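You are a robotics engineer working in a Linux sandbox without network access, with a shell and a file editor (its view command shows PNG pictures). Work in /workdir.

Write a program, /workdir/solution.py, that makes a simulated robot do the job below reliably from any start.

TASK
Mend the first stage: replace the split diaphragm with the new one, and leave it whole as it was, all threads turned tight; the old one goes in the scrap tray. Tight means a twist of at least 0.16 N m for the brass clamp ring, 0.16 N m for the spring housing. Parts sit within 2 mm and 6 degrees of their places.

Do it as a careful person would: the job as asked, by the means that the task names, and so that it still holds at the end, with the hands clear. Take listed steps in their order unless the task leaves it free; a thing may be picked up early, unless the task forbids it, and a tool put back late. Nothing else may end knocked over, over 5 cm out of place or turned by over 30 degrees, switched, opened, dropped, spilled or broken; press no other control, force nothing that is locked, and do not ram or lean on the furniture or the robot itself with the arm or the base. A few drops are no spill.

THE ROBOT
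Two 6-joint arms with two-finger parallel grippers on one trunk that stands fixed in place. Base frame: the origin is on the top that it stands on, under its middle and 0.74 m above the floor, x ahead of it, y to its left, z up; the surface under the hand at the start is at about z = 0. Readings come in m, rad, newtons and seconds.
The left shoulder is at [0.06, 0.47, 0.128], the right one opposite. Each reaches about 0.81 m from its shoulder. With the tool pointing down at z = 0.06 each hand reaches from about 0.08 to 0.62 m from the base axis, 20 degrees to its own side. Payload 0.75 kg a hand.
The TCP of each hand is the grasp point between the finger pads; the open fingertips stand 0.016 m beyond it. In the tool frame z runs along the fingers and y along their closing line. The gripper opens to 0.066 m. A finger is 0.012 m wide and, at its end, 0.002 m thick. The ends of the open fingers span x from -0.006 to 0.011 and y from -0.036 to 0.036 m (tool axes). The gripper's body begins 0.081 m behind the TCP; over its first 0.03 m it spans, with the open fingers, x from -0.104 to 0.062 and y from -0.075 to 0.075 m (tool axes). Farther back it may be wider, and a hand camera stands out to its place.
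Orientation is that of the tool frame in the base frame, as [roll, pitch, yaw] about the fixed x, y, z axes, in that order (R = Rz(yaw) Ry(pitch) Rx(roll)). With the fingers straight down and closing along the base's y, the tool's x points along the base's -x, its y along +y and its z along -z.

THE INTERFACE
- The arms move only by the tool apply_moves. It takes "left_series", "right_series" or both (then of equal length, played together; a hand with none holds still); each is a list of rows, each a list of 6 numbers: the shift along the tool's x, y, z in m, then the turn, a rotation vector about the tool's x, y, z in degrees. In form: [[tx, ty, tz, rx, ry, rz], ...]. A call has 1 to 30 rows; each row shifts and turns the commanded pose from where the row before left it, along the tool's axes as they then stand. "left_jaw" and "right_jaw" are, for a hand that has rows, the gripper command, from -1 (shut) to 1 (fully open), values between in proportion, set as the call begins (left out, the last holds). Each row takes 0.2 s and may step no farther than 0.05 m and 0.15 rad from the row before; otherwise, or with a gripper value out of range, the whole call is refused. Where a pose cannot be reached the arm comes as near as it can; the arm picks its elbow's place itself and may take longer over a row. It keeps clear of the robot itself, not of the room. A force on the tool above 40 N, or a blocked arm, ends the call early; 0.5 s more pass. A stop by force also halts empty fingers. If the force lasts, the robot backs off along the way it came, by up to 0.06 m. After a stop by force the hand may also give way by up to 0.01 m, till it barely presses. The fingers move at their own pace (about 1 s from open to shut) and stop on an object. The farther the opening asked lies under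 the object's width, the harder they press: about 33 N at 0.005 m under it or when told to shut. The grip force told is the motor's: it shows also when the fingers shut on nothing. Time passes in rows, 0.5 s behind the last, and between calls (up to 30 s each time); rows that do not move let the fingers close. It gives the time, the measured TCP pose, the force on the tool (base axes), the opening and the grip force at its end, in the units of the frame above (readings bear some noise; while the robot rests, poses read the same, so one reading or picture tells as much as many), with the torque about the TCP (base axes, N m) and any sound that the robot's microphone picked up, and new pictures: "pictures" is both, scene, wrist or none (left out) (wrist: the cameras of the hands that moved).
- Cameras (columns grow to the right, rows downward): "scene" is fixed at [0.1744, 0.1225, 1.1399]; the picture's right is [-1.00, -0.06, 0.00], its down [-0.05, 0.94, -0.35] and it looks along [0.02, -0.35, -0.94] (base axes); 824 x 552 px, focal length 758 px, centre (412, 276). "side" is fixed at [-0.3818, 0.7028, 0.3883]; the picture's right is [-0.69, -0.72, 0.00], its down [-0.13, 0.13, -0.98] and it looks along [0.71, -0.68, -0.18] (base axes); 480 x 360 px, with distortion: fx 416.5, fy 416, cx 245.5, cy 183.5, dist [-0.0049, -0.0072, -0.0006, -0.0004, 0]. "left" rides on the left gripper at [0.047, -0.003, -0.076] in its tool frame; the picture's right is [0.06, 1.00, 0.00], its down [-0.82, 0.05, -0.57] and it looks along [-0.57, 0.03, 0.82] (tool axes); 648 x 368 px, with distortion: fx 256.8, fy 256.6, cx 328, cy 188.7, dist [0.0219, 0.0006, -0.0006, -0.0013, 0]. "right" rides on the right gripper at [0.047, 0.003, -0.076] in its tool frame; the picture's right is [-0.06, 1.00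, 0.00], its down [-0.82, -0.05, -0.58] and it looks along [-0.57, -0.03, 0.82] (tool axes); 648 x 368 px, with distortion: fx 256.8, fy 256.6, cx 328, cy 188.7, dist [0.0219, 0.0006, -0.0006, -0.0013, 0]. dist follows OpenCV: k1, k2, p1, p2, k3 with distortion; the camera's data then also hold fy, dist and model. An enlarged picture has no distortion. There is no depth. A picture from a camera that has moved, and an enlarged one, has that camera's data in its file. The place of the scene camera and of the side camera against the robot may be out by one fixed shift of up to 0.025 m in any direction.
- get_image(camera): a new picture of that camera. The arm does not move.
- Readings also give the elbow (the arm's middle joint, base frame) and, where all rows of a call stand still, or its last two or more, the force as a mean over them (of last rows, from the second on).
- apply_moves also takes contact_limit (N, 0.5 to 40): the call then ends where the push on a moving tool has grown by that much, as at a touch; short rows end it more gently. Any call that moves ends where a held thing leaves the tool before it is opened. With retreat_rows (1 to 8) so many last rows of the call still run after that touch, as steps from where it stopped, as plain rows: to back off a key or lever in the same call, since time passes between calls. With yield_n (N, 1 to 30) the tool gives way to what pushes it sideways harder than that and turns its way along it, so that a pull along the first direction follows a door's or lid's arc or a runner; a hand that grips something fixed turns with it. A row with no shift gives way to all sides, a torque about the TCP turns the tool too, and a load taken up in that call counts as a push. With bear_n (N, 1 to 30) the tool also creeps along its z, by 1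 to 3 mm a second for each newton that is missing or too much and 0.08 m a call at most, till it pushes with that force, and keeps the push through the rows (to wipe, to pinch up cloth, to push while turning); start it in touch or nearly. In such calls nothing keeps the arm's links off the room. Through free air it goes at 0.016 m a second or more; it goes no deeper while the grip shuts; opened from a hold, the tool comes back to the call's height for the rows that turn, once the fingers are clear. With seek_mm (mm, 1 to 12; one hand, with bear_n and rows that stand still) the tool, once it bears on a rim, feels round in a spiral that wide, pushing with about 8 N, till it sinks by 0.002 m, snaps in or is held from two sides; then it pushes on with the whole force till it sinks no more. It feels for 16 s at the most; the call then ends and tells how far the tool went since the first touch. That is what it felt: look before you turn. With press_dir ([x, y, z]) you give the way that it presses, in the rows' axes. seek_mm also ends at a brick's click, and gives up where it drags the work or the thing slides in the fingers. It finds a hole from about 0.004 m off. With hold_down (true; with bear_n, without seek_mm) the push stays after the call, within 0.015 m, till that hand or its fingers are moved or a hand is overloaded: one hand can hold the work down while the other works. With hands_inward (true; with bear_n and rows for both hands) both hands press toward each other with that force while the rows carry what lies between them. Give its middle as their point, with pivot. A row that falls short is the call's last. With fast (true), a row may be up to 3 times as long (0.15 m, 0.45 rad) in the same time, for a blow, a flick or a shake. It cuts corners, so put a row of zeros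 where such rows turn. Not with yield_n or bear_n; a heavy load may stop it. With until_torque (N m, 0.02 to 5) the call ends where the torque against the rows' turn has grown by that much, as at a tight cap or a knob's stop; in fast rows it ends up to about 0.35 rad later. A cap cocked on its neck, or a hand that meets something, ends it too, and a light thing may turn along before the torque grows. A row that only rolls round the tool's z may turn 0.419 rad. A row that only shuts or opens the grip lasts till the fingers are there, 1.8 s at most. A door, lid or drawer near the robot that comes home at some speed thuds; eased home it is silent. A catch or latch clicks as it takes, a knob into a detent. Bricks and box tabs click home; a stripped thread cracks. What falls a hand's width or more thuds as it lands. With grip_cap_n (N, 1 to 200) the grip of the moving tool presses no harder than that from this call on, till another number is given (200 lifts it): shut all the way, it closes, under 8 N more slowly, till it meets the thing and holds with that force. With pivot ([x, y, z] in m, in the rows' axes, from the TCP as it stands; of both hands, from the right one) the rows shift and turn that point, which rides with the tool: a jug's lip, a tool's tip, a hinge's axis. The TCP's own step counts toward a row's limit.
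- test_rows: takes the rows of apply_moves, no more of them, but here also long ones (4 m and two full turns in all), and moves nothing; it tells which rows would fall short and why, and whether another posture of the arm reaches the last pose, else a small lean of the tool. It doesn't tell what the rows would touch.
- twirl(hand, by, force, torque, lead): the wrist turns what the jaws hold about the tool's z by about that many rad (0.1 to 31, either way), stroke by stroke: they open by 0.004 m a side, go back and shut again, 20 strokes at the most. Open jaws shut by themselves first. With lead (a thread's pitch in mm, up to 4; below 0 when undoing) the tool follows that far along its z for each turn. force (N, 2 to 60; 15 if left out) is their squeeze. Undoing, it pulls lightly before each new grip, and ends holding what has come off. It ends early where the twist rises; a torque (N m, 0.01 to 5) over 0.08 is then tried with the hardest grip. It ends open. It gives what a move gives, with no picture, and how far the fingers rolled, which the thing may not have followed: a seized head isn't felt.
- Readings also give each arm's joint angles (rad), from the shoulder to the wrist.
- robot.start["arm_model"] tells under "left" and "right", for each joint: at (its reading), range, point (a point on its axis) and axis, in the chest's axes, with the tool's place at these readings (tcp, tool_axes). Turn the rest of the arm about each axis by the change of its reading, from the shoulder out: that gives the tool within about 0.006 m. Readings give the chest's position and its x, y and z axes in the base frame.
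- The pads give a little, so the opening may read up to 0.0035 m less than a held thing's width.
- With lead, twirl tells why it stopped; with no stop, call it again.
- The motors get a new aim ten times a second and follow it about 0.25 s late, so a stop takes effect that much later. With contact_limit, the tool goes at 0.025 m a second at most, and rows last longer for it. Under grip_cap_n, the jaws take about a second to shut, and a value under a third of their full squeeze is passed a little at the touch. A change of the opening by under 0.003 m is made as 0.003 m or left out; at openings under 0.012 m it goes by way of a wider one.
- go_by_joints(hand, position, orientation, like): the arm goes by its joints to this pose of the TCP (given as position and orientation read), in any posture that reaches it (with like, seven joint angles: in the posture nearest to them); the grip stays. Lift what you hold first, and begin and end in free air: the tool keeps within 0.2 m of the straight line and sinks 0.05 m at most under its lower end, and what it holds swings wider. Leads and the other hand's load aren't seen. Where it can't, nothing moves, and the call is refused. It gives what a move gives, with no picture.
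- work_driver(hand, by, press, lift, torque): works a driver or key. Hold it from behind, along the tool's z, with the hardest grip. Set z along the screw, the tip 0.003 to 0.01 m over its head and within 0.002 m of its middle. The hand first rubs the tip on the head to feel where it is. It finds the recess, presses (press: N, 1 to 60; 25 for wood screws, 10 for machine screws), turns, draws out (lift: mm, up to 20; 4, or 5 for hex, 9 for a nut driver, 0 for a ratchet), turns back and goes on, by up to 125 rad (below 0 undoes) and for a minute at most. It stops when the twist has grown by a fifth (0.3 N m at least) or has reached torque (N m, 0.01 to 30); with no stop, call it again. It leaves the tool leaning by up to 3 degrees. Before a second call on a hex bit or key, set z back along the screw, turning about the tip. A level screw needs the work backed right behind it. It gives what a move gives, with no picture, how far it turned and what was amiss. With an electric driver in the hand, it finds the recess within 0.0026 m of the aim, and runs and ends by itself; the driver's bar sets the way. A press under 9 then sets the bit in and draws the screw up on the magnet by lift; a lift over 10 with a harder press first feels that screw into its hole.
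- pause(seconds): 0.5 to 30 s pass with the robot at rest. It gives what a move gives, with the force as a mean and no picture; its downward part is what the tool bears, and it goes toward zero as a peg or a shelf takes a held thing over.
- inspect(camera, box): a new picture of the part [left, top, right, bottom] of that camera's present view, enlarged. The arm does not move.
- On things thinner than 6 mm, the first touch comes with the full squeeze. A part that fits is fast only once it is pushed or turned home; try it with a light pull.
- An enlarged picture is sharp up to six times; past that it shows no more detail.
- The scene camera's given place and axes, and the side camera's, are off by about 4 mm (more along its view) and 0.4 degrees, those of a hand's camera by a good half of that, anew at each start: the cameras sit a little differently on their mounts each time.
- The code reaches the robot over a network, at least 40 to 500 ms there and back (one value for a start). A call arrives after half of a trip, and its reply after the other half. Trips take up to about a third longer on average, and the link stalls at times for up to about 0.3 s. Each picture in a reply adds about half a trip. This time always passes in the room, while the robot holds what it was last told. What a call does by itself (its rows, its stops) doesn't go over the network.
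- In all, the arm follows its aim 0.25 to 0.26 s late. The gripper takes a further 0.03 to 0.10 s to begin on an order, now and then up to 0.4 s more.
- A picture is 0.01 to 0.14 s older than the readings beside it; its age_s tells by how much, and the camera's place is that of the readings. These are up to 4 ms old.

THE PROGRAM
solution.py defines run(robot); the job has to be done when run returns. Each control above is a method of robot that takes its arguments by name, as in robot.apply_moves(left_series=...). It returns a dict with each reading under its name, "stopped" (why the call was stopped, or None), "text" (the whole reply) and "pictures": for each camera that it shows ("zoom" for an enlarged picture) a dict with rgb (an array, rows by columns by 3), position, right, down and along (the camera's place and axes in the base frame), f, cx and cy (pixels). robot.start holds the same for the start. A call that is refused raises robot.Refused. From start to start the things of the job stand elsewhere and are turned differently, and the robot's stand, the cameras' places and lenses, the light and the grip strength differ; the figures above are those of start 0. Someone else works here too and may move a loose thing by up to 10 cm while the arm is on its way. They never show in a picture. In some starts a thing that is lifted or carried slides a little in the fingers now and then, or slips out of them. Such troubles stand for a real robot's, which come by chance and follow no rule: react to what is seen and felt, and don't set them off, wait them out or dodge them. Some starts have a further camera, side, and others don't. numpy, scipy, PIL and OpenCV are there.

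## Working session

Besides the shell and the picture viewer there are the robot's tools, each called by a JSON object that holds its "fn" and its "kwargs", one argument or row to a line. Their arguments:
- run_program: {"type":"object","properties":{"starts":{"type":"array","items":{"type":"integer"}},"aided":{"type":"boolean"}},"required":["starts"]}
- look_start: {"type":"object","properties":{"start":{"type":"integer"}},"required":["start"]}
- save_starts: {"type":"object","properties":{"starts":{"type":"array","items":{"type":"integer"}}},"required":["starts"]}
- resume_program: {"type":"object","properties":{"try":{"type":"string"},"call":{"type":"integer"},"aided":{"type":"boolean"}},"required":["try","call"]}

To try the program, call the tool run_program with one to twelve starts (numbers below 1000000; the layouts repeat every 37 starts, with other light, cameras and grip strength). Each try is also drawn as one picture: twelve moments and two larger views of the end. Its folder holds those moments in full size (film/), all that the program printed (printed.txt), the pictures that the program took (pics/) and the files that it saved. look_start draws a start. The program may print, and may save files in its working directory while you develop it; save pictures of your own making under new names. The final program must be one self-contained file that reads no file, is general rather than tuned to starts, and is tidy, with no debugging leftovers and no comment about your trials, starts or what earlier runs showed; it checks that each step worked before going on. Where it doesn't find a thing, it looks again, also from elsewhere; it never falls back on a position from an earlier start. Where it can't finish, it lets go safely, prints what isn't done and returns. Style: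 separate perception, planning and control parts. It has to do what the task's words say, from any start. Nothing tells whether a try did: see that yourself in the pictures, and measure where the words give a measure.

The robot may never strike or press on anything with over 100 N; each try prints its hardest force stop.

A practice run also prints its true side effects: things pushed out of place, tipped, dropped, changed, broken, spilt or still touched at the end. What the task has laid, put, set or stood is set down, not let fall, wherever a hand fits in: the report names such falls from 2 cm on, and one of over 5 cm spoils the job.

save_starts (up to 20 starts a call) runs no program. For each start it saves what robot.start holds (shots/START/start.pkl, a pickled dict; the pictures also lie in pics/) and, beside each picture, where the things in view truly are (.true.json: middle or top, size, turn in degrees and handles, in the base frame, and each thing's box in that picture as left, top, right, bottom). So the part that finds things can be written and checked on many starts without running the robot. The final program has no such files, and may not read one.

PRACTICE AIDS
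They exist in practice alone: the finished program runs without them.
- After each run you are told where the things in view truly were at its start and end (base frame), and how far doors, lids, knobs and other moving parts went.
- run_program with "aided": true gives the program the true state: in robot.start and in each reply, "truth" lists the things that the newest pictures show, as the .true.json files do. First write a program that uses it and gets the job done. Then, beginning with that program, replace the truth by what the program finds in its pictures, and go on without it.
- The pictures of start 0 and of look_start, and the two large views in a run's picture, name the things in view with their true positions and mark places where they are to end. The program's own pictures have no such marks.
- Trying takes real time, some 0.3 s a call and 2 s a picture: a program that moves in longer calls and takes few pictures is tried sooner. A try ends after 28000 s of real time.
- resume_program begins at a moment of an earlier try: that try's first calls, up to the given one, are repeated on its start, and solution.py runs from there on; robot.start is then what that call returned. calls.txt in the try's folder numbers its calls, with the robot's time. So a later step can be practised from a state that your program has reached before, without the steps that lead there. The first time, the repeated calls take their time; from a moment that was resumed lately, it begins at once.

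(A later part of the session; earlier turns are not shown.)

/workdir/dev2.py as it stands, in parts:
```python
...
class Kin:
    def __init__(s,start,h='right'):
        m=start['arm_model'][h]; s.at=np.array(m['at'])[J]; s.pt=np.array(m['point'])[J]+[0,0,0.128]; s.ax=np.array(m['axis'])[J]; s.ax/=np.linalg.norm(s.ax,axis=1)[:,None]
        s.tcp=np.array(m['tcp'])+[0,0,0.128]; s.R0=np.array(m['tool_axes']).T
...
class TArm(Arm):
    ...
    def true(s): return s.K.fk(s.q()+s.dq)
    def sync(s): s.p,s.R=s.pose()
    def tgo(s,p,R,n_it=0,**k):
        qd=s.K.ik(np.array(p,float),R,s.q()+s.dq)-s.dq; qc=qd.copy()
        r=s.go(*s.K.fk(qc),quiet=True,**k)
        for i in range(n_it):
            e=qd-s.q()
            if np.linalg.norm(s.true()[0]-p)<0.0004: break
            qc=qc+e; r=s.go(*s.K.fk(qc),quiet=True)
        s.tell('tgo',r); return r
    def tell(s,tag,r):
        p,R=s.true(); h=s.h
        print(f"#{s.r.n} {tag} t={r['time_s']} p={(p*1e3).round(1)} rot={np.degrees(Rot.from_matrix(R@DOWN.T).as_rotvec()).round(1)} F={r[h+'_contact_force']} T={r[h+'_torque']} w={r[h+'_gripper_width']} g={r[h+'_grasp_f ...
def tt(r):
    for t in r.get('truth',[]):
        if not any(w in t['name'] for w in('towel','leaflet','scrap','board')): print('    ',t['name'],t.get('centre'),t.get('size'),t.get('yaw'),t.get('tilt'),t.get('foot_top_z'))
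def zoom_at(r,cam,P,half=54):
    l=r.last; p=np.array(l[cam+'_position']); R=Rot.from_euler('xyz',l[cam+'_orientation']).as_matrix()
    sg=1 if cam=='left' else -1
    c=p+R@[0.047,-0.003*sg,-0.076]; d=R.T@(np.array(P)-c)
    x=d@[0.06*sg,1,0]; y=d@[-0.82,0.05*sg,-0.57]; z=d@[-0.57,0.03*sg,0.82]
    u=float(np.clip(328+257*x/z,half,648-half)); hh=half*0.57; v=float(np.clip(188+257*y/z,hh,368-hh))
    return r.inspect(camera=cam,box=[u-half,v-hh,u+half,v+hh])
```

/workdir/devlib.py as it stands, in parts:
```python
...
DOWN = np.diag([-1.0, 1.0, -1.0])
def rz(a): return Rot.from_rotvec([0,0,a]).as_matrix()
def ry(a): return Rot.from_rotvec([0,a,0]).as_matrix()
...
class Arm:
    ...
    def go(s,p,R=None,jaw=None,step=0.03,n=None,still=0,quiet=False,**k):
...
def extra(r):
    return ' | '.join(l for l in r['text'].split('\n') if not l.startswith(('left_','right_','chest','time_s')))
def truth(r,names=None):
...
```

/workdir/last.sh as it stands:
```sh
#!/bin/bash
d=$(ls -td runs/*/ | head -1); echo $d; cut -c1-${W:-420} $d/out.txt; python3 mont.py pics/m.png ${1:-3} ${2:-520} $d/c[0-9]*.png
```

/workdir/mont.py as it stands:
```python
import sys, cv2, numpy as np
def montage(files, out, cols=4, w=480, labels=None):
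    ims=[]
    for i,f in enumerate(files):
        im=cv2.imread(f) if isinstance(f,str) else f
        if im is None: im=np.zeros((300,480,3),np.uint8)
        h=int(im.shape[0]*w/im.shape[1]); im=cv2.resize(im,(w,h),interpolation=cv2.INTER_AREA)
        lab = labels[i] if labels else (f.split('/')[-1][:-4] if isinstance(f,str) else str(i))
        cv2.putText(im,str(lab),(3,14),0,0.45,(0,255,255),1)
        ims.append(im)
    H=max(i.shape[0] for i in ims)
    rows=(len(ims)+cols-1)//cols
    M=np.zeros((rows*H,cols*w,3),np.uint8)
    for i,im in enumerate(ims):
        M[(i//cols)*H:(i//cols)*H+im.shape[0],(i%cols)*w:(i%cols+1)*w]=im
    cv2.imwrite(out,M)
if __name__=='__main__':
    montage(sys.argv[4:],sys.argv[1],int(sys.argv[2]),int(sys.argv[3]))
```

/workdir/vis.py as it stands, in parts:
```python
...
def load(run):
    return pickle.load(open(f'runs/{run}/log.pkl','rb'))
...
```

```bash
cd /workdir; W=700 ./last.sh
```

```text
runs/006_start0/
#1 go t=3.4 p=[0.2511 0.1016 0.2531] err_mm=[1.1 1.6 3.1] rerr=[ 0.54 -0.94 -0.28] F=[2.0, -0.1, 4.4] T=[0.19, 0.11, -0.21] w=0.0661 g=0.1 stop=None
#2 go t=6.3 p=[ 0.2332 -0.116   0.1318] err_mm=[ 3.2  4.  -8.2] rerr=[ 0.8  -0.1  -0.08] F=[-5.0, 9.7, 2.0] T=[-0.09, -0.06, 0.06] w=0.0661 g=0.0 stop=None
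#6 tgo t=10.7 p=[ 274.8 -317.5  198.6] rot=[-0.2  0.2  0.1] F=[-0.8, 1.4, 0.0] T=[0.13, -0.28, -0.02] w=0.0661 g=0.1 stop=None right joints allow a turn about the tool's z of: [2.269, -3.665]
     first stage body [0.273, -0.318, 0.045] [0.144, 0.116, 0.09] -115.0 0 [0.0, 0.09]
     new diaphragm [0.281, -0.492, 0.023] [0.026, 0.026, 0.013] -112.0 0 [0.017, 0.03]
     spring housing [0.273, -0.318, 0.108] [0.048, 0.048, 0.071] -115.0 0 [0.072, 0.144]
#12 tgo t=15.5 p=[ 273.9 -318.6   97.9] rot=[-0.2  0.6 -0.2] F=[1.9, 0.4, -2.1] T=[0.12, -0.08, 0.0] w=0.0661 g=0.0 stop=None right joints allow a turn about the tool's z of: [2.269, -3.665]
#13 shut t=17.1 p=[ 273.7 -316.8   98.1] rot=[ 0.2  0.7 -0.5] F=[0.9, 5.5, 0.8] T=[-0.38, -0.08, -0.17] w=0.0473 g=32.4 stop=None right joints allow a turn about the tool's z of: [2.269, -3.665]
     first stage body [0.273, -0.318, 0.045] [0.144, 0.116, 0.09] -115.0 0 [0.0, 0.09]
     new diaphragm [0.281, -0.492, 0.023] [0.026, 0.026, 0.013] -112.0 0 [0.017, 0.03]
     spring housing [0.273, -0.318, 0.108] [0.048, 0.048, 0.071] -115.0 0 [0.072, 0.144]
#15 twirl t=67.1 p=[ 273.1 -316.9  106. ] rot=[  -0.5   -0.3 -179.9] F=[-1.8, 0.0, 0.3] T=[-0.08, 0.01, 0.05] w=0.0655 g=0.2 stop=None fingers rolled: -6.283 | strokes: 4
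     first stage body [0.273, -0.318, 0.045] [0.144, 0.116, 0.09] -115.0 0 [0.0, 0.09]
     new diaphragm [0.281, -0.492, 0.023] [0.026, 0.026, 0.013] -112.0 0 [0.017, 0.03]
     spring housing [0.273, -0.318, 0.109] [0.048, 0.048, 0.071] -113.0 0 [0.074, 0.145]
#17 twirl t=114.2 p=[ 272.  -316.4  107.5] rot=[  0.7   1.4 177.9] F=[-1.3, -0.9, 0.3] T=[-0.07, 0.01, 0.01] w=0.0658 g=0.1 stop=None fingers rolled: -6.283 | strokes: 3
     first stage body [0.273, -0.318, 0.045] [0.144, 0.116, 0.09] -115.0 0 [0.0, 0.09]
     new diaphragm [0.281, -0.492, 0.023] [0.026, 0.026, 0.013] -112.0 0 [0.017, 0.03]
     spring housing [0.273, -0.318, 0.111] [0.048, 0.048, 0.071] -114.0 0 [0.075, 0.147]
#19 twirl t=162.3 p=[ 275.1 -316.7  109.6] rot=[  0.3   2.2 176.6] F=[1.1, 1.5, 1.5] T=[-0.12, 0.0, 0.0] w=0.0655 g=0.1 stop=None fingers rolled: -6.283 | strokes: 3
     first stage body [0.273, -0.318, 0.045] [0.144, 0.116, 0.09] -115.0 0 [0.0, 0.09]
     new diaphragm [0.281, -0.492, 0.023] [0.026, 0.026, 0.013] -112.0 0 [0.017, 0.03]
     spring housing [0.273, -0.318, 0.112] [0.048, 0.048, 0.071] -115.0 0 [0.077, 0.148]
```

View /workdir/pics/m.png

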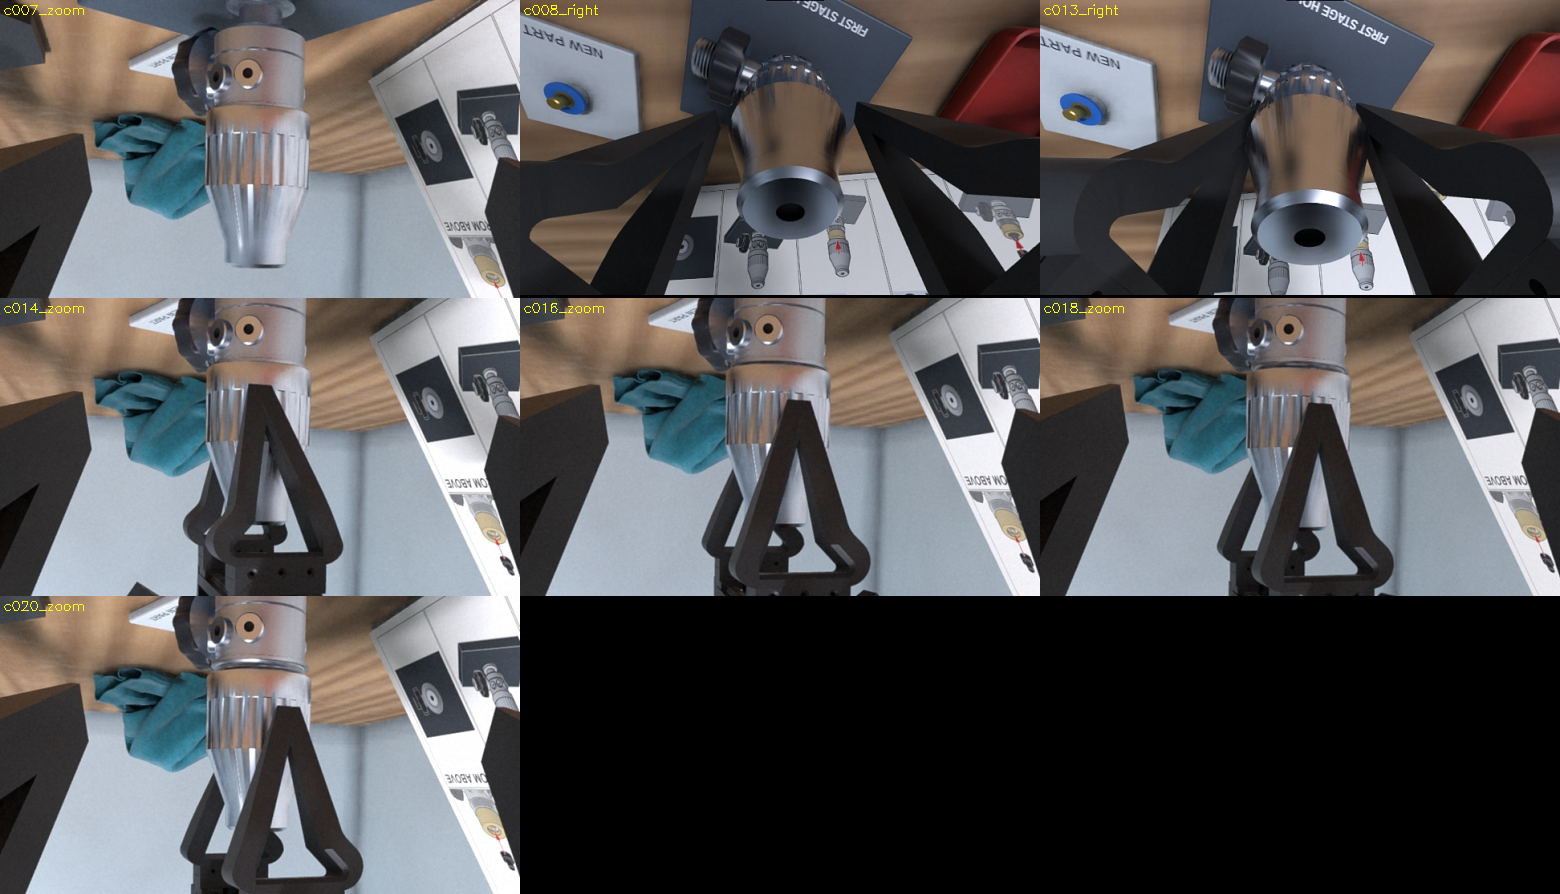

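```bash
cd /workdir; sed -i "s/if not l.startswith(('left_','right_','chest','time_s'))/if not l.startswith(('left_','right_','chest','time_s','right joints'))/" devlib.py
cat >> dev2.py <<'EOF'
def roll(a,ang,dz=0,jaw=None,step=0.41,tag='roll',**k):
    n=int(np.ceil(abs(ang)/step)); rows=[[0,0,dz/n,0,0,float(np.degrees(ang/n))]]*n
    if jaw is not None: k['right_jaw']=jaw
    x=a.r.apply_moves(right_series=rows,**k); a.p=a.p+a.R[:,2]*dz; a.R=a.R@rz(ang); a.tell(tag,x); return x
def jaw(a,w,**k):
    x=a.r.apply_moves(right_series=[[0]*6],right_jaw=float(np.clip(w/0.033-1,-1,1)),**k); a.tell('jaw',x); return x
def j6(a): return a.r.last['right_joint angles'][6]
def unscrew(a,wopen,pitch,nmax=8,first=0):
    for i in range(nmax):
        roll(a,2.9-j6(a),tag='back'); jaw(a,0)
        roll(a,-5.8,-pitch*5.8/6.283,tag='undo')
        if i>=first:
            z0=a.true()[0][2]; x=a.go(a.p+[0,0,0.008],quiet=True,n=2); a.tell('pull',x)
            if a.true()[0][2]-z0>0.004: return True
            a.go(a.p-[0,0,0.008],quiet=True)
        jaw(a,wopen)
EOF
cat > e4.py <<'EOF'
import time
def main(r):
    a=TArm(r,[-1.08,0.09,-0.07,2.46,-0.44,-1.22]); C=np.array([0.2738,-0.3172,0])
    b=Arm(r,'left'); R=rz(-1.30)@ry(-1.05)@DOWN
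    b.go([0.25,0.1,0.25],R); b.go([0.23,-0.12,0.14],R)
    a.tgo(C+[0,0,0.2],DOWN,2)
    a.tgo(C+[0,0,0.104],DOWN,3)
    ok=unscrew(a,0.058,0.0015,8,2)
    tt(zoom_at(r,'left',C+[0,0,0.11],110))
    if not ok: return
    R=a.true()[1]
    a.tgo(C+[0,0,0.2],R,step=0.01)
    tt(zoom_at(r,'left',C+[0,0,0.105],54))
    a.tgo(C+[0,0,0.2],DOWN,pictures='wrist')
    a.tgo([0.17,-0.25,0.2],DOWN)
    a.tgo([0.17,-0.25,0.045],DOWN)
    x=a.tgo([0.17,-0.25,0.020],DOWN,step=0.003,contact_limit=5); a.sync()
    jaw(a,0.066); a.tgo([0.17,-0.25,0.2],DOWN)
    tt(a.tgo(C+[0,0,0.16],DOWN,pictures='wrist'))
EOF
cat devlib.py dev2.py e4.py > solution.py
```

```text
(no output)
```

{"fn": "run_program", "kwargs": {
  "starts": [0],
  "aided": true
}}

```text
start 0: the program ran to its end; ended at 99 s after 54 calls; force stops 1, the hardest at 48 N; side effects: reducer housing is still touched; picture: runs/007_start0/film.png
truly, at the start (base frame, m): first stage body middle [0.273, -0.318, 0.045], turned -115.0 degrees; new diaphragm middle [0.281, -0.492, 0.023], turned -112.0 degrees; spring housing middle [0.273, -0.318, 0.108], turned -115.0 degrees; reducer scrap top [0.303, -0.118, 0.004], turned -102.0 degrees; orange towel middle [0.248, 0.31, 0.019], its own corners [[0.218, 0.262, 0.003], [0.162, 0.346, 0.003], [0.197, 0.359, 0.04], [0.371, 0.225, 0.003]], 36% lying open; first stage leaflet middle [0.485, -0.27, 0.133], turned -87.0 degrees; new part board middle [0.278, -0.49, 0.009], turned -112.0 degrees
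truly, at the end (base frame, m): first stage body middle [0.27, -0.349, 0.045], turned -96.0 degrees; new diaphragm middle [0.281, -0.492, 0.023], turned -112.0 degrees; spring housing middle [0.27, -0.349, 0.114], turned -18.0 degrees; reducer scrap top [0.303, -0.118, 0.004], turned -102.0 degrees; scrap tray middle [0.303, -0.118, 0.011], turned -102.0 degrees; first stage leaflet middle [0.485, -0.27, 0.133], turned -87.0 degrees; new part board middle [0.278, -0.49, 0.009], turned -112.0 degrees; orange towel middle [0.248, 0.31, 0.019], its own corners [[0.218, 0.262, 0.003], [0.162, 0.346, 0.003], [0.197, 0.359, 0.04], [0.371, 0.225, 0.003]], 36% lying open
```

```bash
cd /workdir; W=200 ./last.sh 2 700
```

```text
runs/007_start0/
#1 go t=3.4 p=[0.2511 0.1016 0.2531] err_mm=[1.1 1.6 3.1] rerr=[ 0.54 -0.94 -0.28] F=[2.0, -0.1, 4.4] T=[0.19, 0.11, -0.21] w=0.0661 g=0.1 stop=None
#2 go t=6.3 p=[ 0.2332 -0.116   0.1318] err_mm=[ 3.2  4.  -8.2] rerr=[ 0.8  -0.1  -0.08] F=[-5.0, 9.7, 2.0] T=[-0.09, -0.06, 0.06] w=0.0661 g=0.0 stop=None
#5 tgo t=9.8 p=[ 274.  -316.7  198. ] rot=[-0.2  0.2  0.1] F=[-1.6, -0.7, 1.1] T=[0.15, -0.18, 0.03] w=0.0661 g=0.0 stop=None 
#9 tgo t=13.7 p=[ 273.4 -317.9  102.2] rot=[-0.1  0.3  0.1] F=[0.2, 1.2, -0.9] T=[0.17, -0.17, -0.04] w=0.0661 g=0.0 stop=None 
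#10 back t=15.5 p=[ 272.7 -318.5  102.1] rot=[  -0.8   -0.1 -129.1] F=[1.3, 0.7, 1.7] T=[-0.13, 0.17, -0.01] w=0.0661 g=0.1 stop=None 
#11 jaw t=17.2 p=[ 273.6 -319.3  101.9] rot=[  -0.7   -0.1 -129.5] F=[2.2, 1.7, 2.0] T=[-0.22, -0.05, -0.01] w=0.0481 g=33.1 stop=None 
#12 undo t=20.8 p=[ 270.  -317.8  103. ] rot=[  -2.    -0.1 -157.9] F=[-3.4, 2.3, 7.7] T=[-0.05, -0.19, -0.07] w=0.0481 g=32.9 stop=None 
#13 jaw t=21.8 p=[ 271.6 -318.3  102.8] rot=[  -1.2   -0.3 -157.5] F=[0.8, 2.0, 0.1] T=[-0.07, 0.13, -0.02] w=0.058 g=0.0 stop=None 
#14 back t=25.5 p=[ 272.5 -319.5  102.9] rot=[  -1.1    0.1 -129.2] F=[0.2, -0.9, -0.2] T=[-0.01, 0.01, 0.0] w=0.058 g=0.0 stop=None 
#15 jaw t=27.2 p=[ 271.5 -317.6  103. ] rot=[  -1.2    0.3 -129.3] F=[0.6, 2.5, 1.3] T=[-0.18, 0.17, 0.11] w=0.0481 g=32.7 stop=None 
#16 undo t=30.7 p=[ 271.5 -316.9  104.1] rot=[  -1.4    0.2 -158.1] F=[-2.9, 1.9, 0.8] T=[-0.16, -0.2, -0.09] w=0.0481 g=31.9 stop=None 
#17 jaw t=31.7 p=[ 272.6 -318.9  104. ] rot=[  -1.    -0.4 -157.3] F=[-1.5, 0.5, -1.9] T=[0.08, -0.19, -0.01] w=0.058 g=0.0 stop=None 
#18 back t=35.3 p=[ 272.3 -318.9  104. ] rot=[  -1.    0. -129.] F=[-0.4, 0.9, -0.1] T=[0.06, 0.0, -0.01] w=0.058 g=0.1 stop=None 
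#19 jaw t=37.0 p=[ 271.5 -317.6  104. ] rot=[  -1.2    0.3 -129.6] F=[0.6, 2.6, 1.6] T=[-0.12, 0.29, -0.02] w=0.0476 g=32.9 stop=None 
#20 undo t=40.6 p=[ 270.9 -317.1  105.1] rot=[  -1.4   -0.  -158.2] F=[-0.8, 3.6, 4.1] T=[-0.22, -0.15, -0.06] w=0.0476 g=32.4 stop=None 
#21 pull t=41.6 p=[ 269.7 -318.2  105.7] rot=[  -2.1   -0.4 -157.4] F=[1.0, 3.2, -18.8] T=[0.36, -0.29, -0.04] w=0.0476 g=33.4 stop=None 
#23 jaw t=43.4 p=[ 272.  -318.   105.3] rot=[  -1.3   -0.2 -157.4] F=[0.6, 2.1, -0.2] T=[-0.05, 0.13, -0.01] w=0.0583 g=0.1 stop=None 
#24 back t=47.0 p=[ 272.6 -319.   105.7] rot=[  -1.1   -0.  -128.7] F=[-0.8, -0.1, -1.4] T=[0.12, -0.1, 0.0] w=0.0583 g=0.0 stop=None 
#25 jaw t=48.7 p=[ 271.5 -317.2  105.4] rot=[  -1.1    0.4 -129.2] F=[0.5, 2.9, 0.1] T=[-0.11, 0.3, 0.01] w=0.0478 g=33.3 stop=None 
#26 undo t=52.2 p=[ 271.8 -317.9  106. ] rot=[  -1.3   -0.2 -157.8] F=[-1.3, 3.9, -2.4] T=[-0.41, -0.09, -0.04] w=0.0476 g=32.1 stop=None 
#27 pull t=53.2 p=[ 269.7 -318.3  107.2] rot=[  -2.4   -0.3 -157.3] F=[-1.8, 1.7, -20.2] T=[0.1, -0.42, -0.02] w=0.0476 g=32.1 stop=None 
#29 jaw t=55.0 p=[ 271.7 -318.4  107. ] rot=[  -1.6   -0.5 -157.2] F=[0.8, 0.0, 0.7] T=[-0.13, 0.25, -0.05] w=0.0586 g=0.2 stop=None 
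#30 back t=58.6 p=[ 272.6 -318.7  107.4] rot=[  -1.3    0.1 -128.9] F=[2.4, 0.8, 0.8] T=[-0.14, 0.27, -0.02] w=0.0586 g=0.0 stop=None 
#31 jaw t=60.1 p=[ 271.1 -316.2  107.3] rot=[  -1.4    0.6 -129.5] F=[-1.0, 1.1, -0.1] T=[0.19, 0.14, -0.04] w=0.0478 g=32.7 stop=None 
#32 undo t=63.7 p=[ 271.9 -317.8  107.4] rot=[  -1.5   -0.  -158. ] F=[2.6, 2.9, -2.1] T=[-0.11, 0.16, 0.01] w=0.0478 g=32.5 stop=None 
#33 pull t=64.7 p=[ 271.2 -318.7  110.9] rot=[  -2.3   -0.5 -157.3] F=[-0.6, 1.0, -8.6] T=[0.21, -0.29, -0.02] w=0.0478 g=32.9 stop=None 
#35 jaw t=66.9 p=[ 273.5 -317.3  110.5] rot=[  -1.1   -0.1 -157.2] F=[-1.2, 0.1, 1.5] T=[-0.08, 0.06, -0.02] w=0.0577 g=0.1 stop=None 
#36 back t=70.5 p=[ 273.6 -317.8  109.5] rot=[  -0.8   -0.  -129. ] F=[3.1, 2.7, 2.1] T=[0.02, 0.04, 0.04] w=0.0577 g=0.1 stop=None 
#37 jaw t=72.0 p=[ 271.6 -315.4  109.2] rot=[  -1.     0.6 -129.6] F=[3.0, 4.2, 4.1] T=[-0.04, 0.45, -0.05] w=0.0476 g=32.7 stop=None 
#38 undo t=75.6 p=[ 272.4 -318.   109.1] rot=[  -1.     0.1 -158.2] F=[-3.1, -1.6, -5.5] T=[0.05, -0.1, 0.0] w=0.0476 g=33.2 stop=None 
#39 pull t=76.6 p=[ 271.3 -318.3  112.4] rot=[  -2.1   -0.3 -157.7] F=[0.8, 0.0, -9.4] T=[0.27, -0.27, 0.0] w=0.0476 g=33.0 stop=None 
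#41 jaw t=78.8 p=[ 273.4 -317.   112.3] rot=[  -1.1   -0.1 -157.6] F=[-2.0, -0.1, 0.1] T=[-0.1, 0.03, 0.01] w=0.0586 g=0.0 stop=None 
#42 back t=82.4 p=[ 274.1 -317.9  111.4] rot=[  -0.7    0.  -129.4] F=[2.4, 0.6, 3.7] T=[-0.18, 0.13, 0.01] w=0.0586 g=0.1 stop=None 
#43 jaw t=84.1 p=[ 272.  -315.4  111. ] rot=[  -0.9    0.7 -129.4] F=[3.3, 5.1, 4.2] T=[-0.06, 0.41, -0.05] w=0.0476 g=32.9 stop=None 
#44 undo t=85.8 p=[ 262.3 -309.9  113.1] rot=[  0.1   2.7 -44.5] F=[-7.8, 3.3, 2.2] T=[-0.21, -0.28, -0.06] w=0.0 g=25.6 stop=stopped in row 5 (right hand): the held thing left the tool; the commanded
#45 pull t=86.8 p=[ 258.8 -309.8  115.4] rot=[ -0.6   3.6 -44.6] F=[-12.1, 0.8, -6.2] T=[-0.06, -0.5, -0.03] w=0.0 g=26.1 stop=None 
#47 jaw t=89.1 p=[ 266.3 -311.6  114.6] rot=[  0.2   1.8 -44.6] F=[0.6, 1.2, 2.8] T=[-0.06, -0.02, -0.01] w=0.0583 g=0.1 stop=None 
#48 back t=90.5 p=[ 269.9 -309.1  114.5] rot=[   0.     1.8 -126.4] F=[11.6, 7.8, 3.0] T=[-0.23, 0.37, 0.52] w=0.0592 g=2.2 stop=None 
#49 jaw t=92.1 p=[ 269.9 -311.8  115.4] rot=[  -0.6    1.4 -129. ] F=[4.5, -0.1, 4.3] T=[0.04, -0.17, 0.11] w=0.0 g=25.8 stop=None 
#50 undo t=95.9 p=[ 264.3 -310.6  115.4] rot=[  -2.5    2.  -157.6] F=[-3.7, 2.0, 4.5] T=[-0.22, -0.05, -0.12] w=0.0 g=25.8 stop=None 
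#51 pull t=96.9 p=[ 262.9 -312.8  116.9] rot=[  -3.4    1.2 -157. ] F=[-4.3, -0.5, -5.0] T=[0.22, -0.2, -0.06] w=0.0 g=25.7 stop=None 
#53 jaw t=99.0 p=[ 254.4 -290.9  124.4] rot=[  -2.2    7.3 -158.4] F=[-3.5, 2.2, -1.3] T=[0.04, -0.23, -0.11] w=0.0452 g=0.1 stop=stopped in row 1 (right hand): the force on the tool passed its limit 
     first stage body [0.27, -0.349, 0.045] [0.144, 0.116, 0.09] -96.0 0 [0.0, 0.09]
     new diaphragm [0.281, -0.492, 0.023] [0.026, 0.026, 0.013] -112.0 0 [0.017, 0.03]
     spring housing [0.27, -0.349, 0.114] [0.048, 0.048, 0.071] -18.0 0 [0.078, 0.15]
```

View /workdir/pics/m.png

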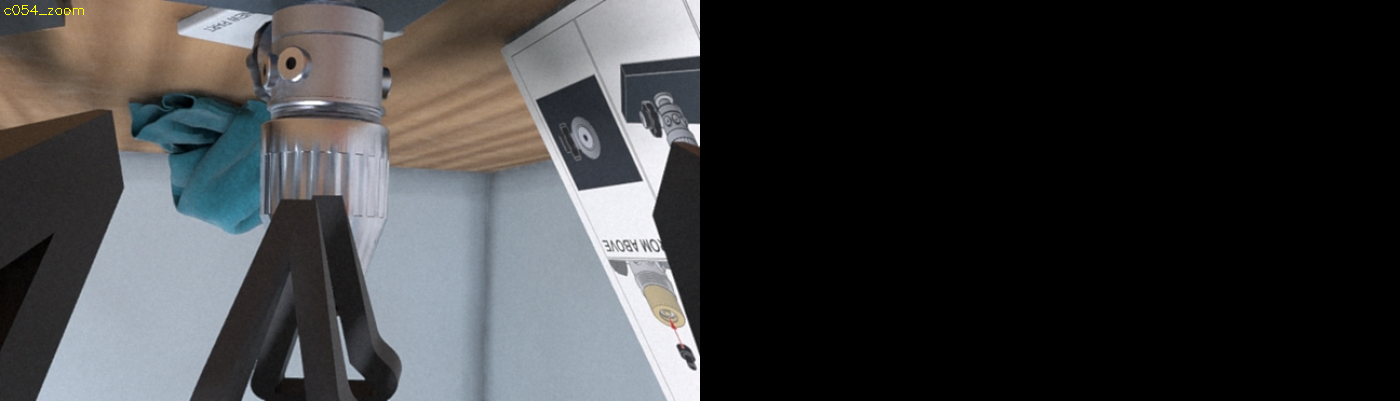

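```bash
cd /workdir; python3 - <<'EOF'
import pickle
s=pickle.load(open('shots/0/start.pkl','rb'))
open('dev2.py','a').write('\nMODEL='+repr(s['arm_model'])+'\n')
t=open('dev2.py').read().replace("m=start['arm_model'][h]","m=start.get('arm_model',MODEL)[h]")
open('dev2.py','w').write(t)
EOF
cat > e5.py <<'EOF'
def main(r):
    print(r.start.keys())
    a=TArm(r,[-1.08,0.09,-0.07,2.46,-0.44,-1.22]); C=np.array([0.272,-0.3175,0])
    R=rz(np.radians(-157.5))@DOWN
    a.tgo(C+[0,0,0.2],R,step=0.008)
    tt(zoom_at(r,'left',C+[0,0,0.105],54))
    a.tgo(C+[0,0,0.2],rz(-0.1)@DOWN if 0 else R)
    roll(a,0.62-j6(a))
    tt(a.tgo(C+[0,0,0.2],DOWN,pictures='wrist'))
    a.tgo([0.17,-0.25,0.2],DOWN)
    a.tgo([0.17,-0.25,0.040],DOWN)
    x=a.tgo([0.17,-0.25,0.010],DOWN,step=0.003,contact_limit=5); a.sync()
    jaw(a,0.066); a.tgo([0.17,-0.25,0.2],DOWN)
    tt(a.tgo(C+[0,0,0.16],DOWN,pictures='wrist'))
    zoom_at(r,'right',C+[0,0,0.11],54)
EOF
cat devlib.py dev2.py e5.py > solution.py
```

```text
(no output)
```

{"fn": "resume_program", "kwargs": {
  "try": "007_start0",
  "call": 33,
  "aided": true
}}

```text
start 0: the program ran to its end; ended at 82 s after 12 calls; force stops 0; side effects: none; picture: runs/008_start0/film.png
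truly, at the start (base frame, m): first stage body middle [0.273, -0.318, 0.045], turned -115.0 degrees; new diaphragm middle [0.281, -0.492, 0.023], turned -112.0 degrees; spring housing middle [0.273, -0.318, 0.108], turned -115.0 degrees; reducer scrap top [0.303, -0.118, 0.004], turned -102.0 degrees; orange towel middle [0.248, 0.31, 0.019], its own corners [[0.218, 0.262, 0.003], [0.162, 0.346, 0.003], [0.197, 0.359, 0.04], [0.371, 0.225, 0.003]], 36% lying open; first stage leaflet middle [0.485, -0.27, 0.133], turned -87.0 degrees; new part board middle [0.278, -0.49, 0.009], turned -112.0 degrees
truly, at the end (base frame, m): first stage body middle [0.266, -0.319, 0.045], turned -111.0 degrees; new diaphragm middle [0.281, -0.492, 0.023], turned -112.0 degrees; white thrust ring middle [0.266, -0.319, 0.092], turned -111.0 degrees; black spring pad middle [0.266, -0.319, 0.103], turned -111.0 degrees; main spring middle [0.266, -0.319, 0.116], turned -111.0 degrees; red spring guide middle [0.266, -0.319, 0.131], turned -111.0 degrees; brass clamp ring middle [0.266, -0.319, 0.091], turned -111.0 degrees; spring housing middle [0.174, -0.249, 0.036], turned -98.0 degrees; split diaphragm middle [0.266, -0.319, 0.091], turned -111.0 degrees; reducer scrap top [0.303, -0.118, 0.004], turned -102.0 degrees; scrap tray middle [0.303, -0.118, 0.011], turned -102.0 degrees; first stage leaflet middle [0.485, -0.27, 0.133], turned -87.0 degrees; new part board middle [0.278, -0.49, 0.009], turned -112.0 degrees; orange towel middle [0.248, 0.31, 0.019], its own corners [[0.218, 0.262, 0.003], [0.162, 0.346, 0.003], [0.197, 0.359, 0.04], [0.371, 0.225, 0.003]], 36% lying open
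```

```bash
cd /workdir; W=330 ./last.sh 2 648
```

```text
runs/008_start0/
dict_keys(['stopped', 'text', 'time_s', 'left_position', 'left_orientation', 'left_contact_force', 'left_torque', 'left_gripper_width', 'left_grasp_force', 'left_joint angles', 'left_elbow', 'right_position', 'right_orientation', 'right_contact_force', 'right_torque', 'right_gripper_width', 'right_grasp_force', 'right_joint angl
#1 tgo t=67.7 p=[ 272.2 -318.5  197.7] rot=[  -0.8   -0.4 -157.3] F=[1.2, -0.4, -8.7] T=[0.2, -0.22, 0.0] w=0.0478 g=32.4 stop=None 
     first stage body [0.266, -0.319, 0.045] [0.144, 0.116, 0.09] -111.0 0 [0.0, 0.09]
     new diaphragm [0.281, -0.492, 0.023] [0.026, 0.026, 0.013] -112.0 0 [0.017, 0.03]
     black spring pad [0.266, -0.319, 0.103] [0.017, 0.017, 0.018] -111.0 0 [0.094, 0.112]
     main spring [0.266, -0.319, 0.116] [0.018, 0.018, 0.028] -111.0 0 [0.102, 0.13]
     red spring guide [0.266, -0.319, 0.131] [0.02, 0.02, 0.014] -111.0 0 [0.124, 0.138]
     brass clamp ring [0.266, -0.319, 0.091] [0.038, 0.038, 0.018] -111.0 0 [0.082, 0.1]
     spring housing [0.267, -0.32, 0.205] [0.048, 0.048, 0.071] 105.0 0 [0.169, 0.241]
#3 tgo t=68.6 p=[ 272.3 -318.3  198.2] rot=[  -0.6   -0.5 -157.2] F=[0.3, 0.0, -8.3] T=[0.21, -0.21, 0.0] w=0.0478 g=32.5 stop=None 
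#4 roll t=71.0 p=[ 272.  -318.4  200.1] rot=[-0.4  0.2  1.6] F=[1.4, 0.4, -6.0] T=[0.09, -0.18, 0.04] w=0.0478 g=32.3 stop=None 
#5 tgo t=71.8 p=[ 272.1 -318.4  200.3] rot=[-0.3  0.1  0.4] F=[0.9, -0.3, -4.5] T=[0.06, -0.09, 0.03] w=0.0478 g=32.7 stop=None 
     first stage body [0.266, -0.319, 0.045] [0.144, 0.116, 0.09] -111.0 0 [0.0, 0.09]
     new diaphragm [0.281, -0.492, 0.023] [0.026, 0.026, 0.013] -112.0 0 [0.017, 0.03]
     white thrust ring [0.266, -0.319, 0.092] [0.025, 0.025, 0.008] -111.0 0 [0.088, 0.096]
     black spring pad [0.266, -0.319, 0.103] [0.017, 0.017, 0.018] -111.0 0 [0.094, 0.112]
     main spring [0.266, -0.319, 0.116] [0.018, 0.018, 0.028] -111.0 0 [0.102, 0.13]
     red spring guide [0.266, -0.319, 0.131] [0.02, 0.02, 0.014] -111.0 0 [0.124, 0.138]
     brass clamp ring [0.266, -0.319, 0.091] [0.038, 0.038, 0.018] -111.0 0 [0.082, 0.1]
     spring housing [0.272, -0.319, 0.207] [0.048, 0.048, 0.071] -98.0 0 [0.171, 0.243]
     split diaphragm [0.266, -0.319, 0.091] [0.026, 0.026, 0.013] -111.0 0 [0.085, 0.098]
#6 tgo t=73.4 p=[ 171.8 -250.9  203.8] rot=[-0.1 -0.7 -0.1] F=[2.1, 2.8, -1.2] T=[0.17, -0.04, -0.01] w=0.0478 g=32.9 stop=None 
#7 tgo t=75.2 p=[ 173.1 -248.7   49.2] rot=[ 0.7 -1.3  0.1] F=[0.0, 2.1, 3.3] T=[-0.23, 0.12, -0.05] w=0.0478 g=32.3 stop=None 
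#8 tgo t=77.7 p=[ 174.2 -247.4   28.3] rot=[ 0.7 -1.2  0. ] F=[0.3, 1.6, -2.3] T=[0.35, -0.27, 0.02] w=0.0478 g=32.7 stop=stopped in row 10 (right hand): the force on the tool changed by as much as was asked; the commanded pose now lies on the row's line, as far along as the tool got stopped in row 10 (right hand): the force on 
#9 jaw t=78.7 p=[ 173.8 -249.1   28.2] rot=[ 0.3 -1.   0.1] F=[-1.1, -0.6, -1.2] T=[0.29, -0.15, 0.03] w=0.0658 g=0.0 stop=None 
#10 tgo t=80.5 p=[ 169.9 -252.1  192. ] rot=[-1.4  0.7 -0.1] F=[0.1, 0.5, -5.6] T=[0.17, -0.14, 0.0] w=0.0658 g=0.1 stop=None 
#11 tgo t=82.1 p=[ 270.5 -317.6  163.8] rot=[-0.   0.2 -0.1] F=[-0.3, 0.3, 3.1] T=[-0.2, 0.21, -0.04] w=0.0658 g=0.0 stop=None 
     first stage body [0.266, -0.319, 0.045] [0.144, 0.116, 0.09] -111.0 0 [0.0, 0.09]
     new diaphragm [0.281, -0.492, 0.023] [0.026, 0.026, 0.013] -112.0 0 [0.017, 0.03]
     white thrust ring [0.266, -0.319, 0.092] [0.025, 0.025, 0.008] -111.0 0 [0.088, 0.096]
     black spring pad [0.266, -0.319, 0.103] [0.017, 0.017, 0.018] -111.0 0 [0.094, 0.112]
     main spring [0.266, -0.319, 0.116] [0.018, 0.018, 0.028] -111.0 0 [0.102, 0.13]
     red spring guide [0.266, -0.319, 0.131] [0.02, 0.02, 0.014] -111.0 0 [0.124, 0.138]
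     brass clamp ring [0.266, -0.319, 0.091] [0.038, 0.038, 0.018] -111.0 0 [0.082, 0.1]
     spring housing [0.174, -0.249, 0.036] [0.048, 0.048, 0.071] -98.0 0 [0.0, 0.071]
     split diaphragm [0.266, -0.319, 0.091] [0.026, 0.026, 0.013] -111.0 0 [0.085, 0.098]
```

View /workdir/pics/m.png

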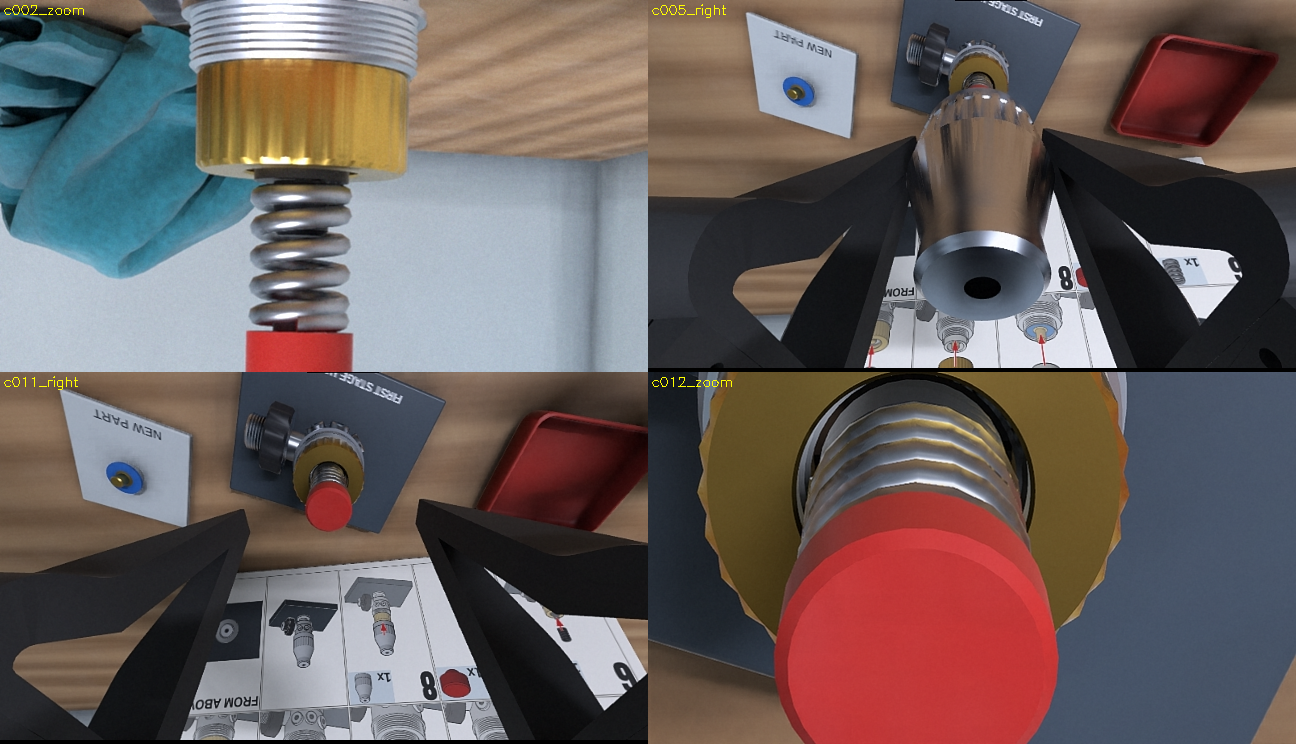

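```bash
cd /workdir; tail -2 runs/008_start0/calls.txt
cat > e6.py <<'EOF'
def main(r):
    a=TArm(r,[-1.08,0.09,-0.07,2.46,-0.44,-1.22]); C=np.array([0.2668,-0.3182,0])
    def look(ztip):
        a.tgo(C+[0,0,0.19],DOWN); tt(zoom_at(r,'left',a.true()[0]+[0,0,-0.016],40))
    def pick(ztip,w):
        jaw(a,w); a.tgo(C+[0,0,ztip+0.016],DOWN,2); jaw(a,0,pictures='wrist'); a.tgo(C+[0,0,ztip+0.036],DOWN,step=0.007); look(ztip)
    def park(xy,h,w):
        a.tgo([*xy,0.19],DOWN); a.tgo([*xy,h+0.016+0.004],DOWN); a.tgo([*xy,h+0.016-0.02],DOWN,step=0.003,contact_limit=4); a.sync(); jaw(a,w); a.tgo([*xy,0.19],DOWN); a.tgo(C+[0,0,0.19],DOWN)
    pick(0.104,0.04); park((0.21,-0.42),0.002,0.04)
    tt(a.tgo(C+[0,0,0.15],DOWN,pictures='wrist')); zoom_at(r,'left',C+[0,0,0.105],40)
EOF
cat devlib.py dev2.py e6.py > solution.py
```

```text
44 82.1 s apply_moves
45 82.2 s inspect
```

{"fn": "resume_program", "kwargs": {
  "try": "008_start0",
  "call": 45,
  "aided": true
}}

```text
start 0: the program ran to its end; ended at 100 s after 16 calls; force stops 0; side effects: none; picture: runs/009_start0/film.png
truly, at the start (base frame, m): first stage body middle [0.273, -0.318, 0.045], turned -115.0 degrees; new diaphragm middle [0.281, -0.492, 0.023], turned -112.0 degrees; spring housing middle [0.273, -0.318, 0.108], turned -115.0 degrees; reducer scrap top [0.303, -0.118, 0.004], turned -102.0 degrees; orange towel middle [0.248, 0.31, 0.019], its own corners [[0.218, 0.262, 0.003], [0.162, 0.346, 0.003], [0.197, 0.359, 0.04], [0.371, 0.225, 0.003]], 36% lying open; first stage leaflet middle [0.485, -0.27, 0.133], turned -87.0 degrees; new part board middle [0.278, -0.49, 0.009], turned -112.0 degrees
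truly, at the end (base frame, m): first stage body middle [0.266, -0.319, 0.045], turned -111.0 degrees; new diaphragm middle [0.281, -0.492, 0.023], turned -112.0 degrees; white thrust ring middle [0.266, -0.32, 0.092], turned -111.0 degrees; black spring pad middle [0.265, -0.32, 0.103], turned -112.0 degrees; main spring middle [0.213, -0.42, 0.014], turned -112.0 degrees; red spring guide middle [0.214, -0.42, 0.03], turned -112.0 degrees; brass clamp ring middle [0.266, -0.319, 0.091], turned -111.0 degrees; spring housing middle [0.174, -0.249, 0.036], turned -98.0 degrees; split diaphragm middle [0.265, -0.32, 0.091], turned -111.0 degrees; reducer scrap top [0.303, -0.118, 0.004], turned -102.0 degrees; scrap tray middle [0.303, -0.118, 0.011], turned -102.0 degrees; new part board middle [0.278, -0.49, 0.009], turned -112.0 degrees; first stage leaflet middle [0.485, -0.27, 0.133], turned -87.0 degrees; orange towel middle [0.248, 0.31, 0.019], its own corners [[0.218, 0.262, 0.003], [0.162, 0.346, 0.003], [0.197, 0.359, 0.04], [0.371, 0.225, 0.003]], 36% lying open
```

```bash
cd /workdir; W=170 ./last.sh 2 648 | grep -v -e 'new dia' -e housing
```

```text
runs/009_start0/
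#1 jaw t=83.5 p=[ 271.4 -318.1  162.5] rot=[ 0.1  0.1 -0.1] F=[1.8, 1.7, 3.8] T=[-0.2, 0.18, -0.02] w=0.0397 g=0.1 stop=None 
#4 tgo t=86.0 p=[ 266.5 -318.4  118.5] rot=[-0.2  0.1  0.1] F=[3.6, 0.9, 3.5] T=[-0.13, 0.24, 0.02] w=0.0397 g=0.1 stop=None 
#5 jaw t=87.2 p=[ 265.8 -318.4  117.5] rot=[-0.3 -0.   0. ] F=[3.0, 2.9, 2.3] T=[-0.2, 0.14, -0.03] w=0.0174 g=33.3 stop=None 
#6 tgo t=88.5 p=[ 265.1 -319.4  129.9] rot=[-1.1  1.2  0.2] F=[-1.5, 0.8, -7.5] T=[0.11, -0.27, 0.01] w=0.0174 g=32.8 stop=None 
#7 tgo t=89.5 p=[ 266.3 -319.4  179.1] rot=[-0.8  1.4  0.2] F=[0.1, 0.6, -6.3] T=[0.19, -0.19, 0.01] w=0.0174 g=33.6 stop=None 
     first stage body [0.266, -0.319, 0.045] [0.144, 0.116, 0.09] -111.0 0 [0.0, 0.09]
     white thrust ring [0.266, -0.32, 0.092] [0.025, 0.025, 0.008] -111.0 0 [0.088, 0.096]
     black spring pad [0.265, -0.32, 0.103] [0.017, 0.017, 0.018] -112.0 0 [0.094, 0.112]
     main spring [0.266, -0.32, 0.178] [0.018, 0.018, 0.028] -111.0 2 [0.163, 0.192]
     red spring guide [0.267, -0.32, 0.194] [0.02, 0.02, 0.014] -111.0 2 [0.186, 0.201]
     brass clamp ring [0.266, -0.319, 0.091] [0.038, 0.038, 0.018] -111.0 0 [0.082, 0.1]
     split diaphragm [0.265, -0.32, 0.091] [0.026, 0.026, 0.013] -111.0 0 [0.085, 0.098]
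#9 tgo t=91.1 p=[ 212.4 -417.9  188. ] rot=[-0.   0.3  0.1] F=[5.2, 3.1, 3.1] T=[0.11, -0.2, -0.02] w=0.0174 g=33.2 stop=None 
#10 tgo t=92.9 p=[ 212.5 -419.5   23.2] rot=[ 0.1 -0.5  0. ] F=[1.9, -0.1, 4.4] T=[-0.01, 0.23, 0.0] w=0.0174 g=32.7 stop=None 
#11 tgo t=94.4 p=[ 212.9 -419.6   16.1] rot=[-0.  -0.5 -0. ] F=[-1.6, -2.9, 5.7] T=[0.06, -0.05, -0.04] w=0.0174 g=33.3 stop=stopped in row 5 (right hand): the force on t
#12 jaw t=95.8 p=[ 213.2 -418.6   16.3] rot=[-0.2 -0.7 -0. ] F=[-0.2, 1.0, 1.7] T=[0.05, 0.05, -0.05] w=0.0406 g=0.1 stop=None 
#13 tgo t=97.6 p=[ 209.3 -420.   182.6] rot=[-0.1  1.   0.1] F=[0.9, 0.6, -6.4] T=[0.11, -0.2, 0.0] w=0.0406 g=0.0 stop=None 
#14 tgo t=99.0 p=[ 262.1 -322.   188.1] rot=[-0.3  0.5 -0.2] F=[-5.3, -5.8, -3.1] T=[-0.16, 0.26, -0.01] w=0.0406 g=0.1 stop=None 
#15 tgo t=100.0 p=[ 267.  -317.9  154.2] rot=[ 0.2 -0.2 -0.1] F=[1.0, 0.9, 4.1] T=[-0.13, 0.22, -0.08] w=0.0406 g=0.0 stop=None 
     first stage body [0.266, -0.319, 0.045] [0.144, 0.116, 0.09] -111.0 0 [0.0, 0.09]
     white thrust ring [0.266, -0.32, 0.092] [0.025, 0.025, 0.008] -111.0 0 [0.088, 0.096]
     black spring pad [0.265, -0.32, 0.103] [0.017, 0.017, 0.018] -112.0 0 [0.094, 0.112]
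     main spring [0.213, -0.42, 0.014] [0.018, 0.018, 0.028] -112.0 0 [0.0, 0.028]
     red spring guide [0.214, -0.42, 0.03] [0.02, 0.02, 0.014] -112.0 0 [0.023, 0.037]
     brass clamp ring [0.266, -0.319, 0.091] [0.038, 0.038, 0.018] -111.0 0 [0.082, 0.1]
     split diaphragm [0.265, -0.32, 0.091] [0.026, 0.026, 0.013] -111.0 0 [0.085, 0.098]
```

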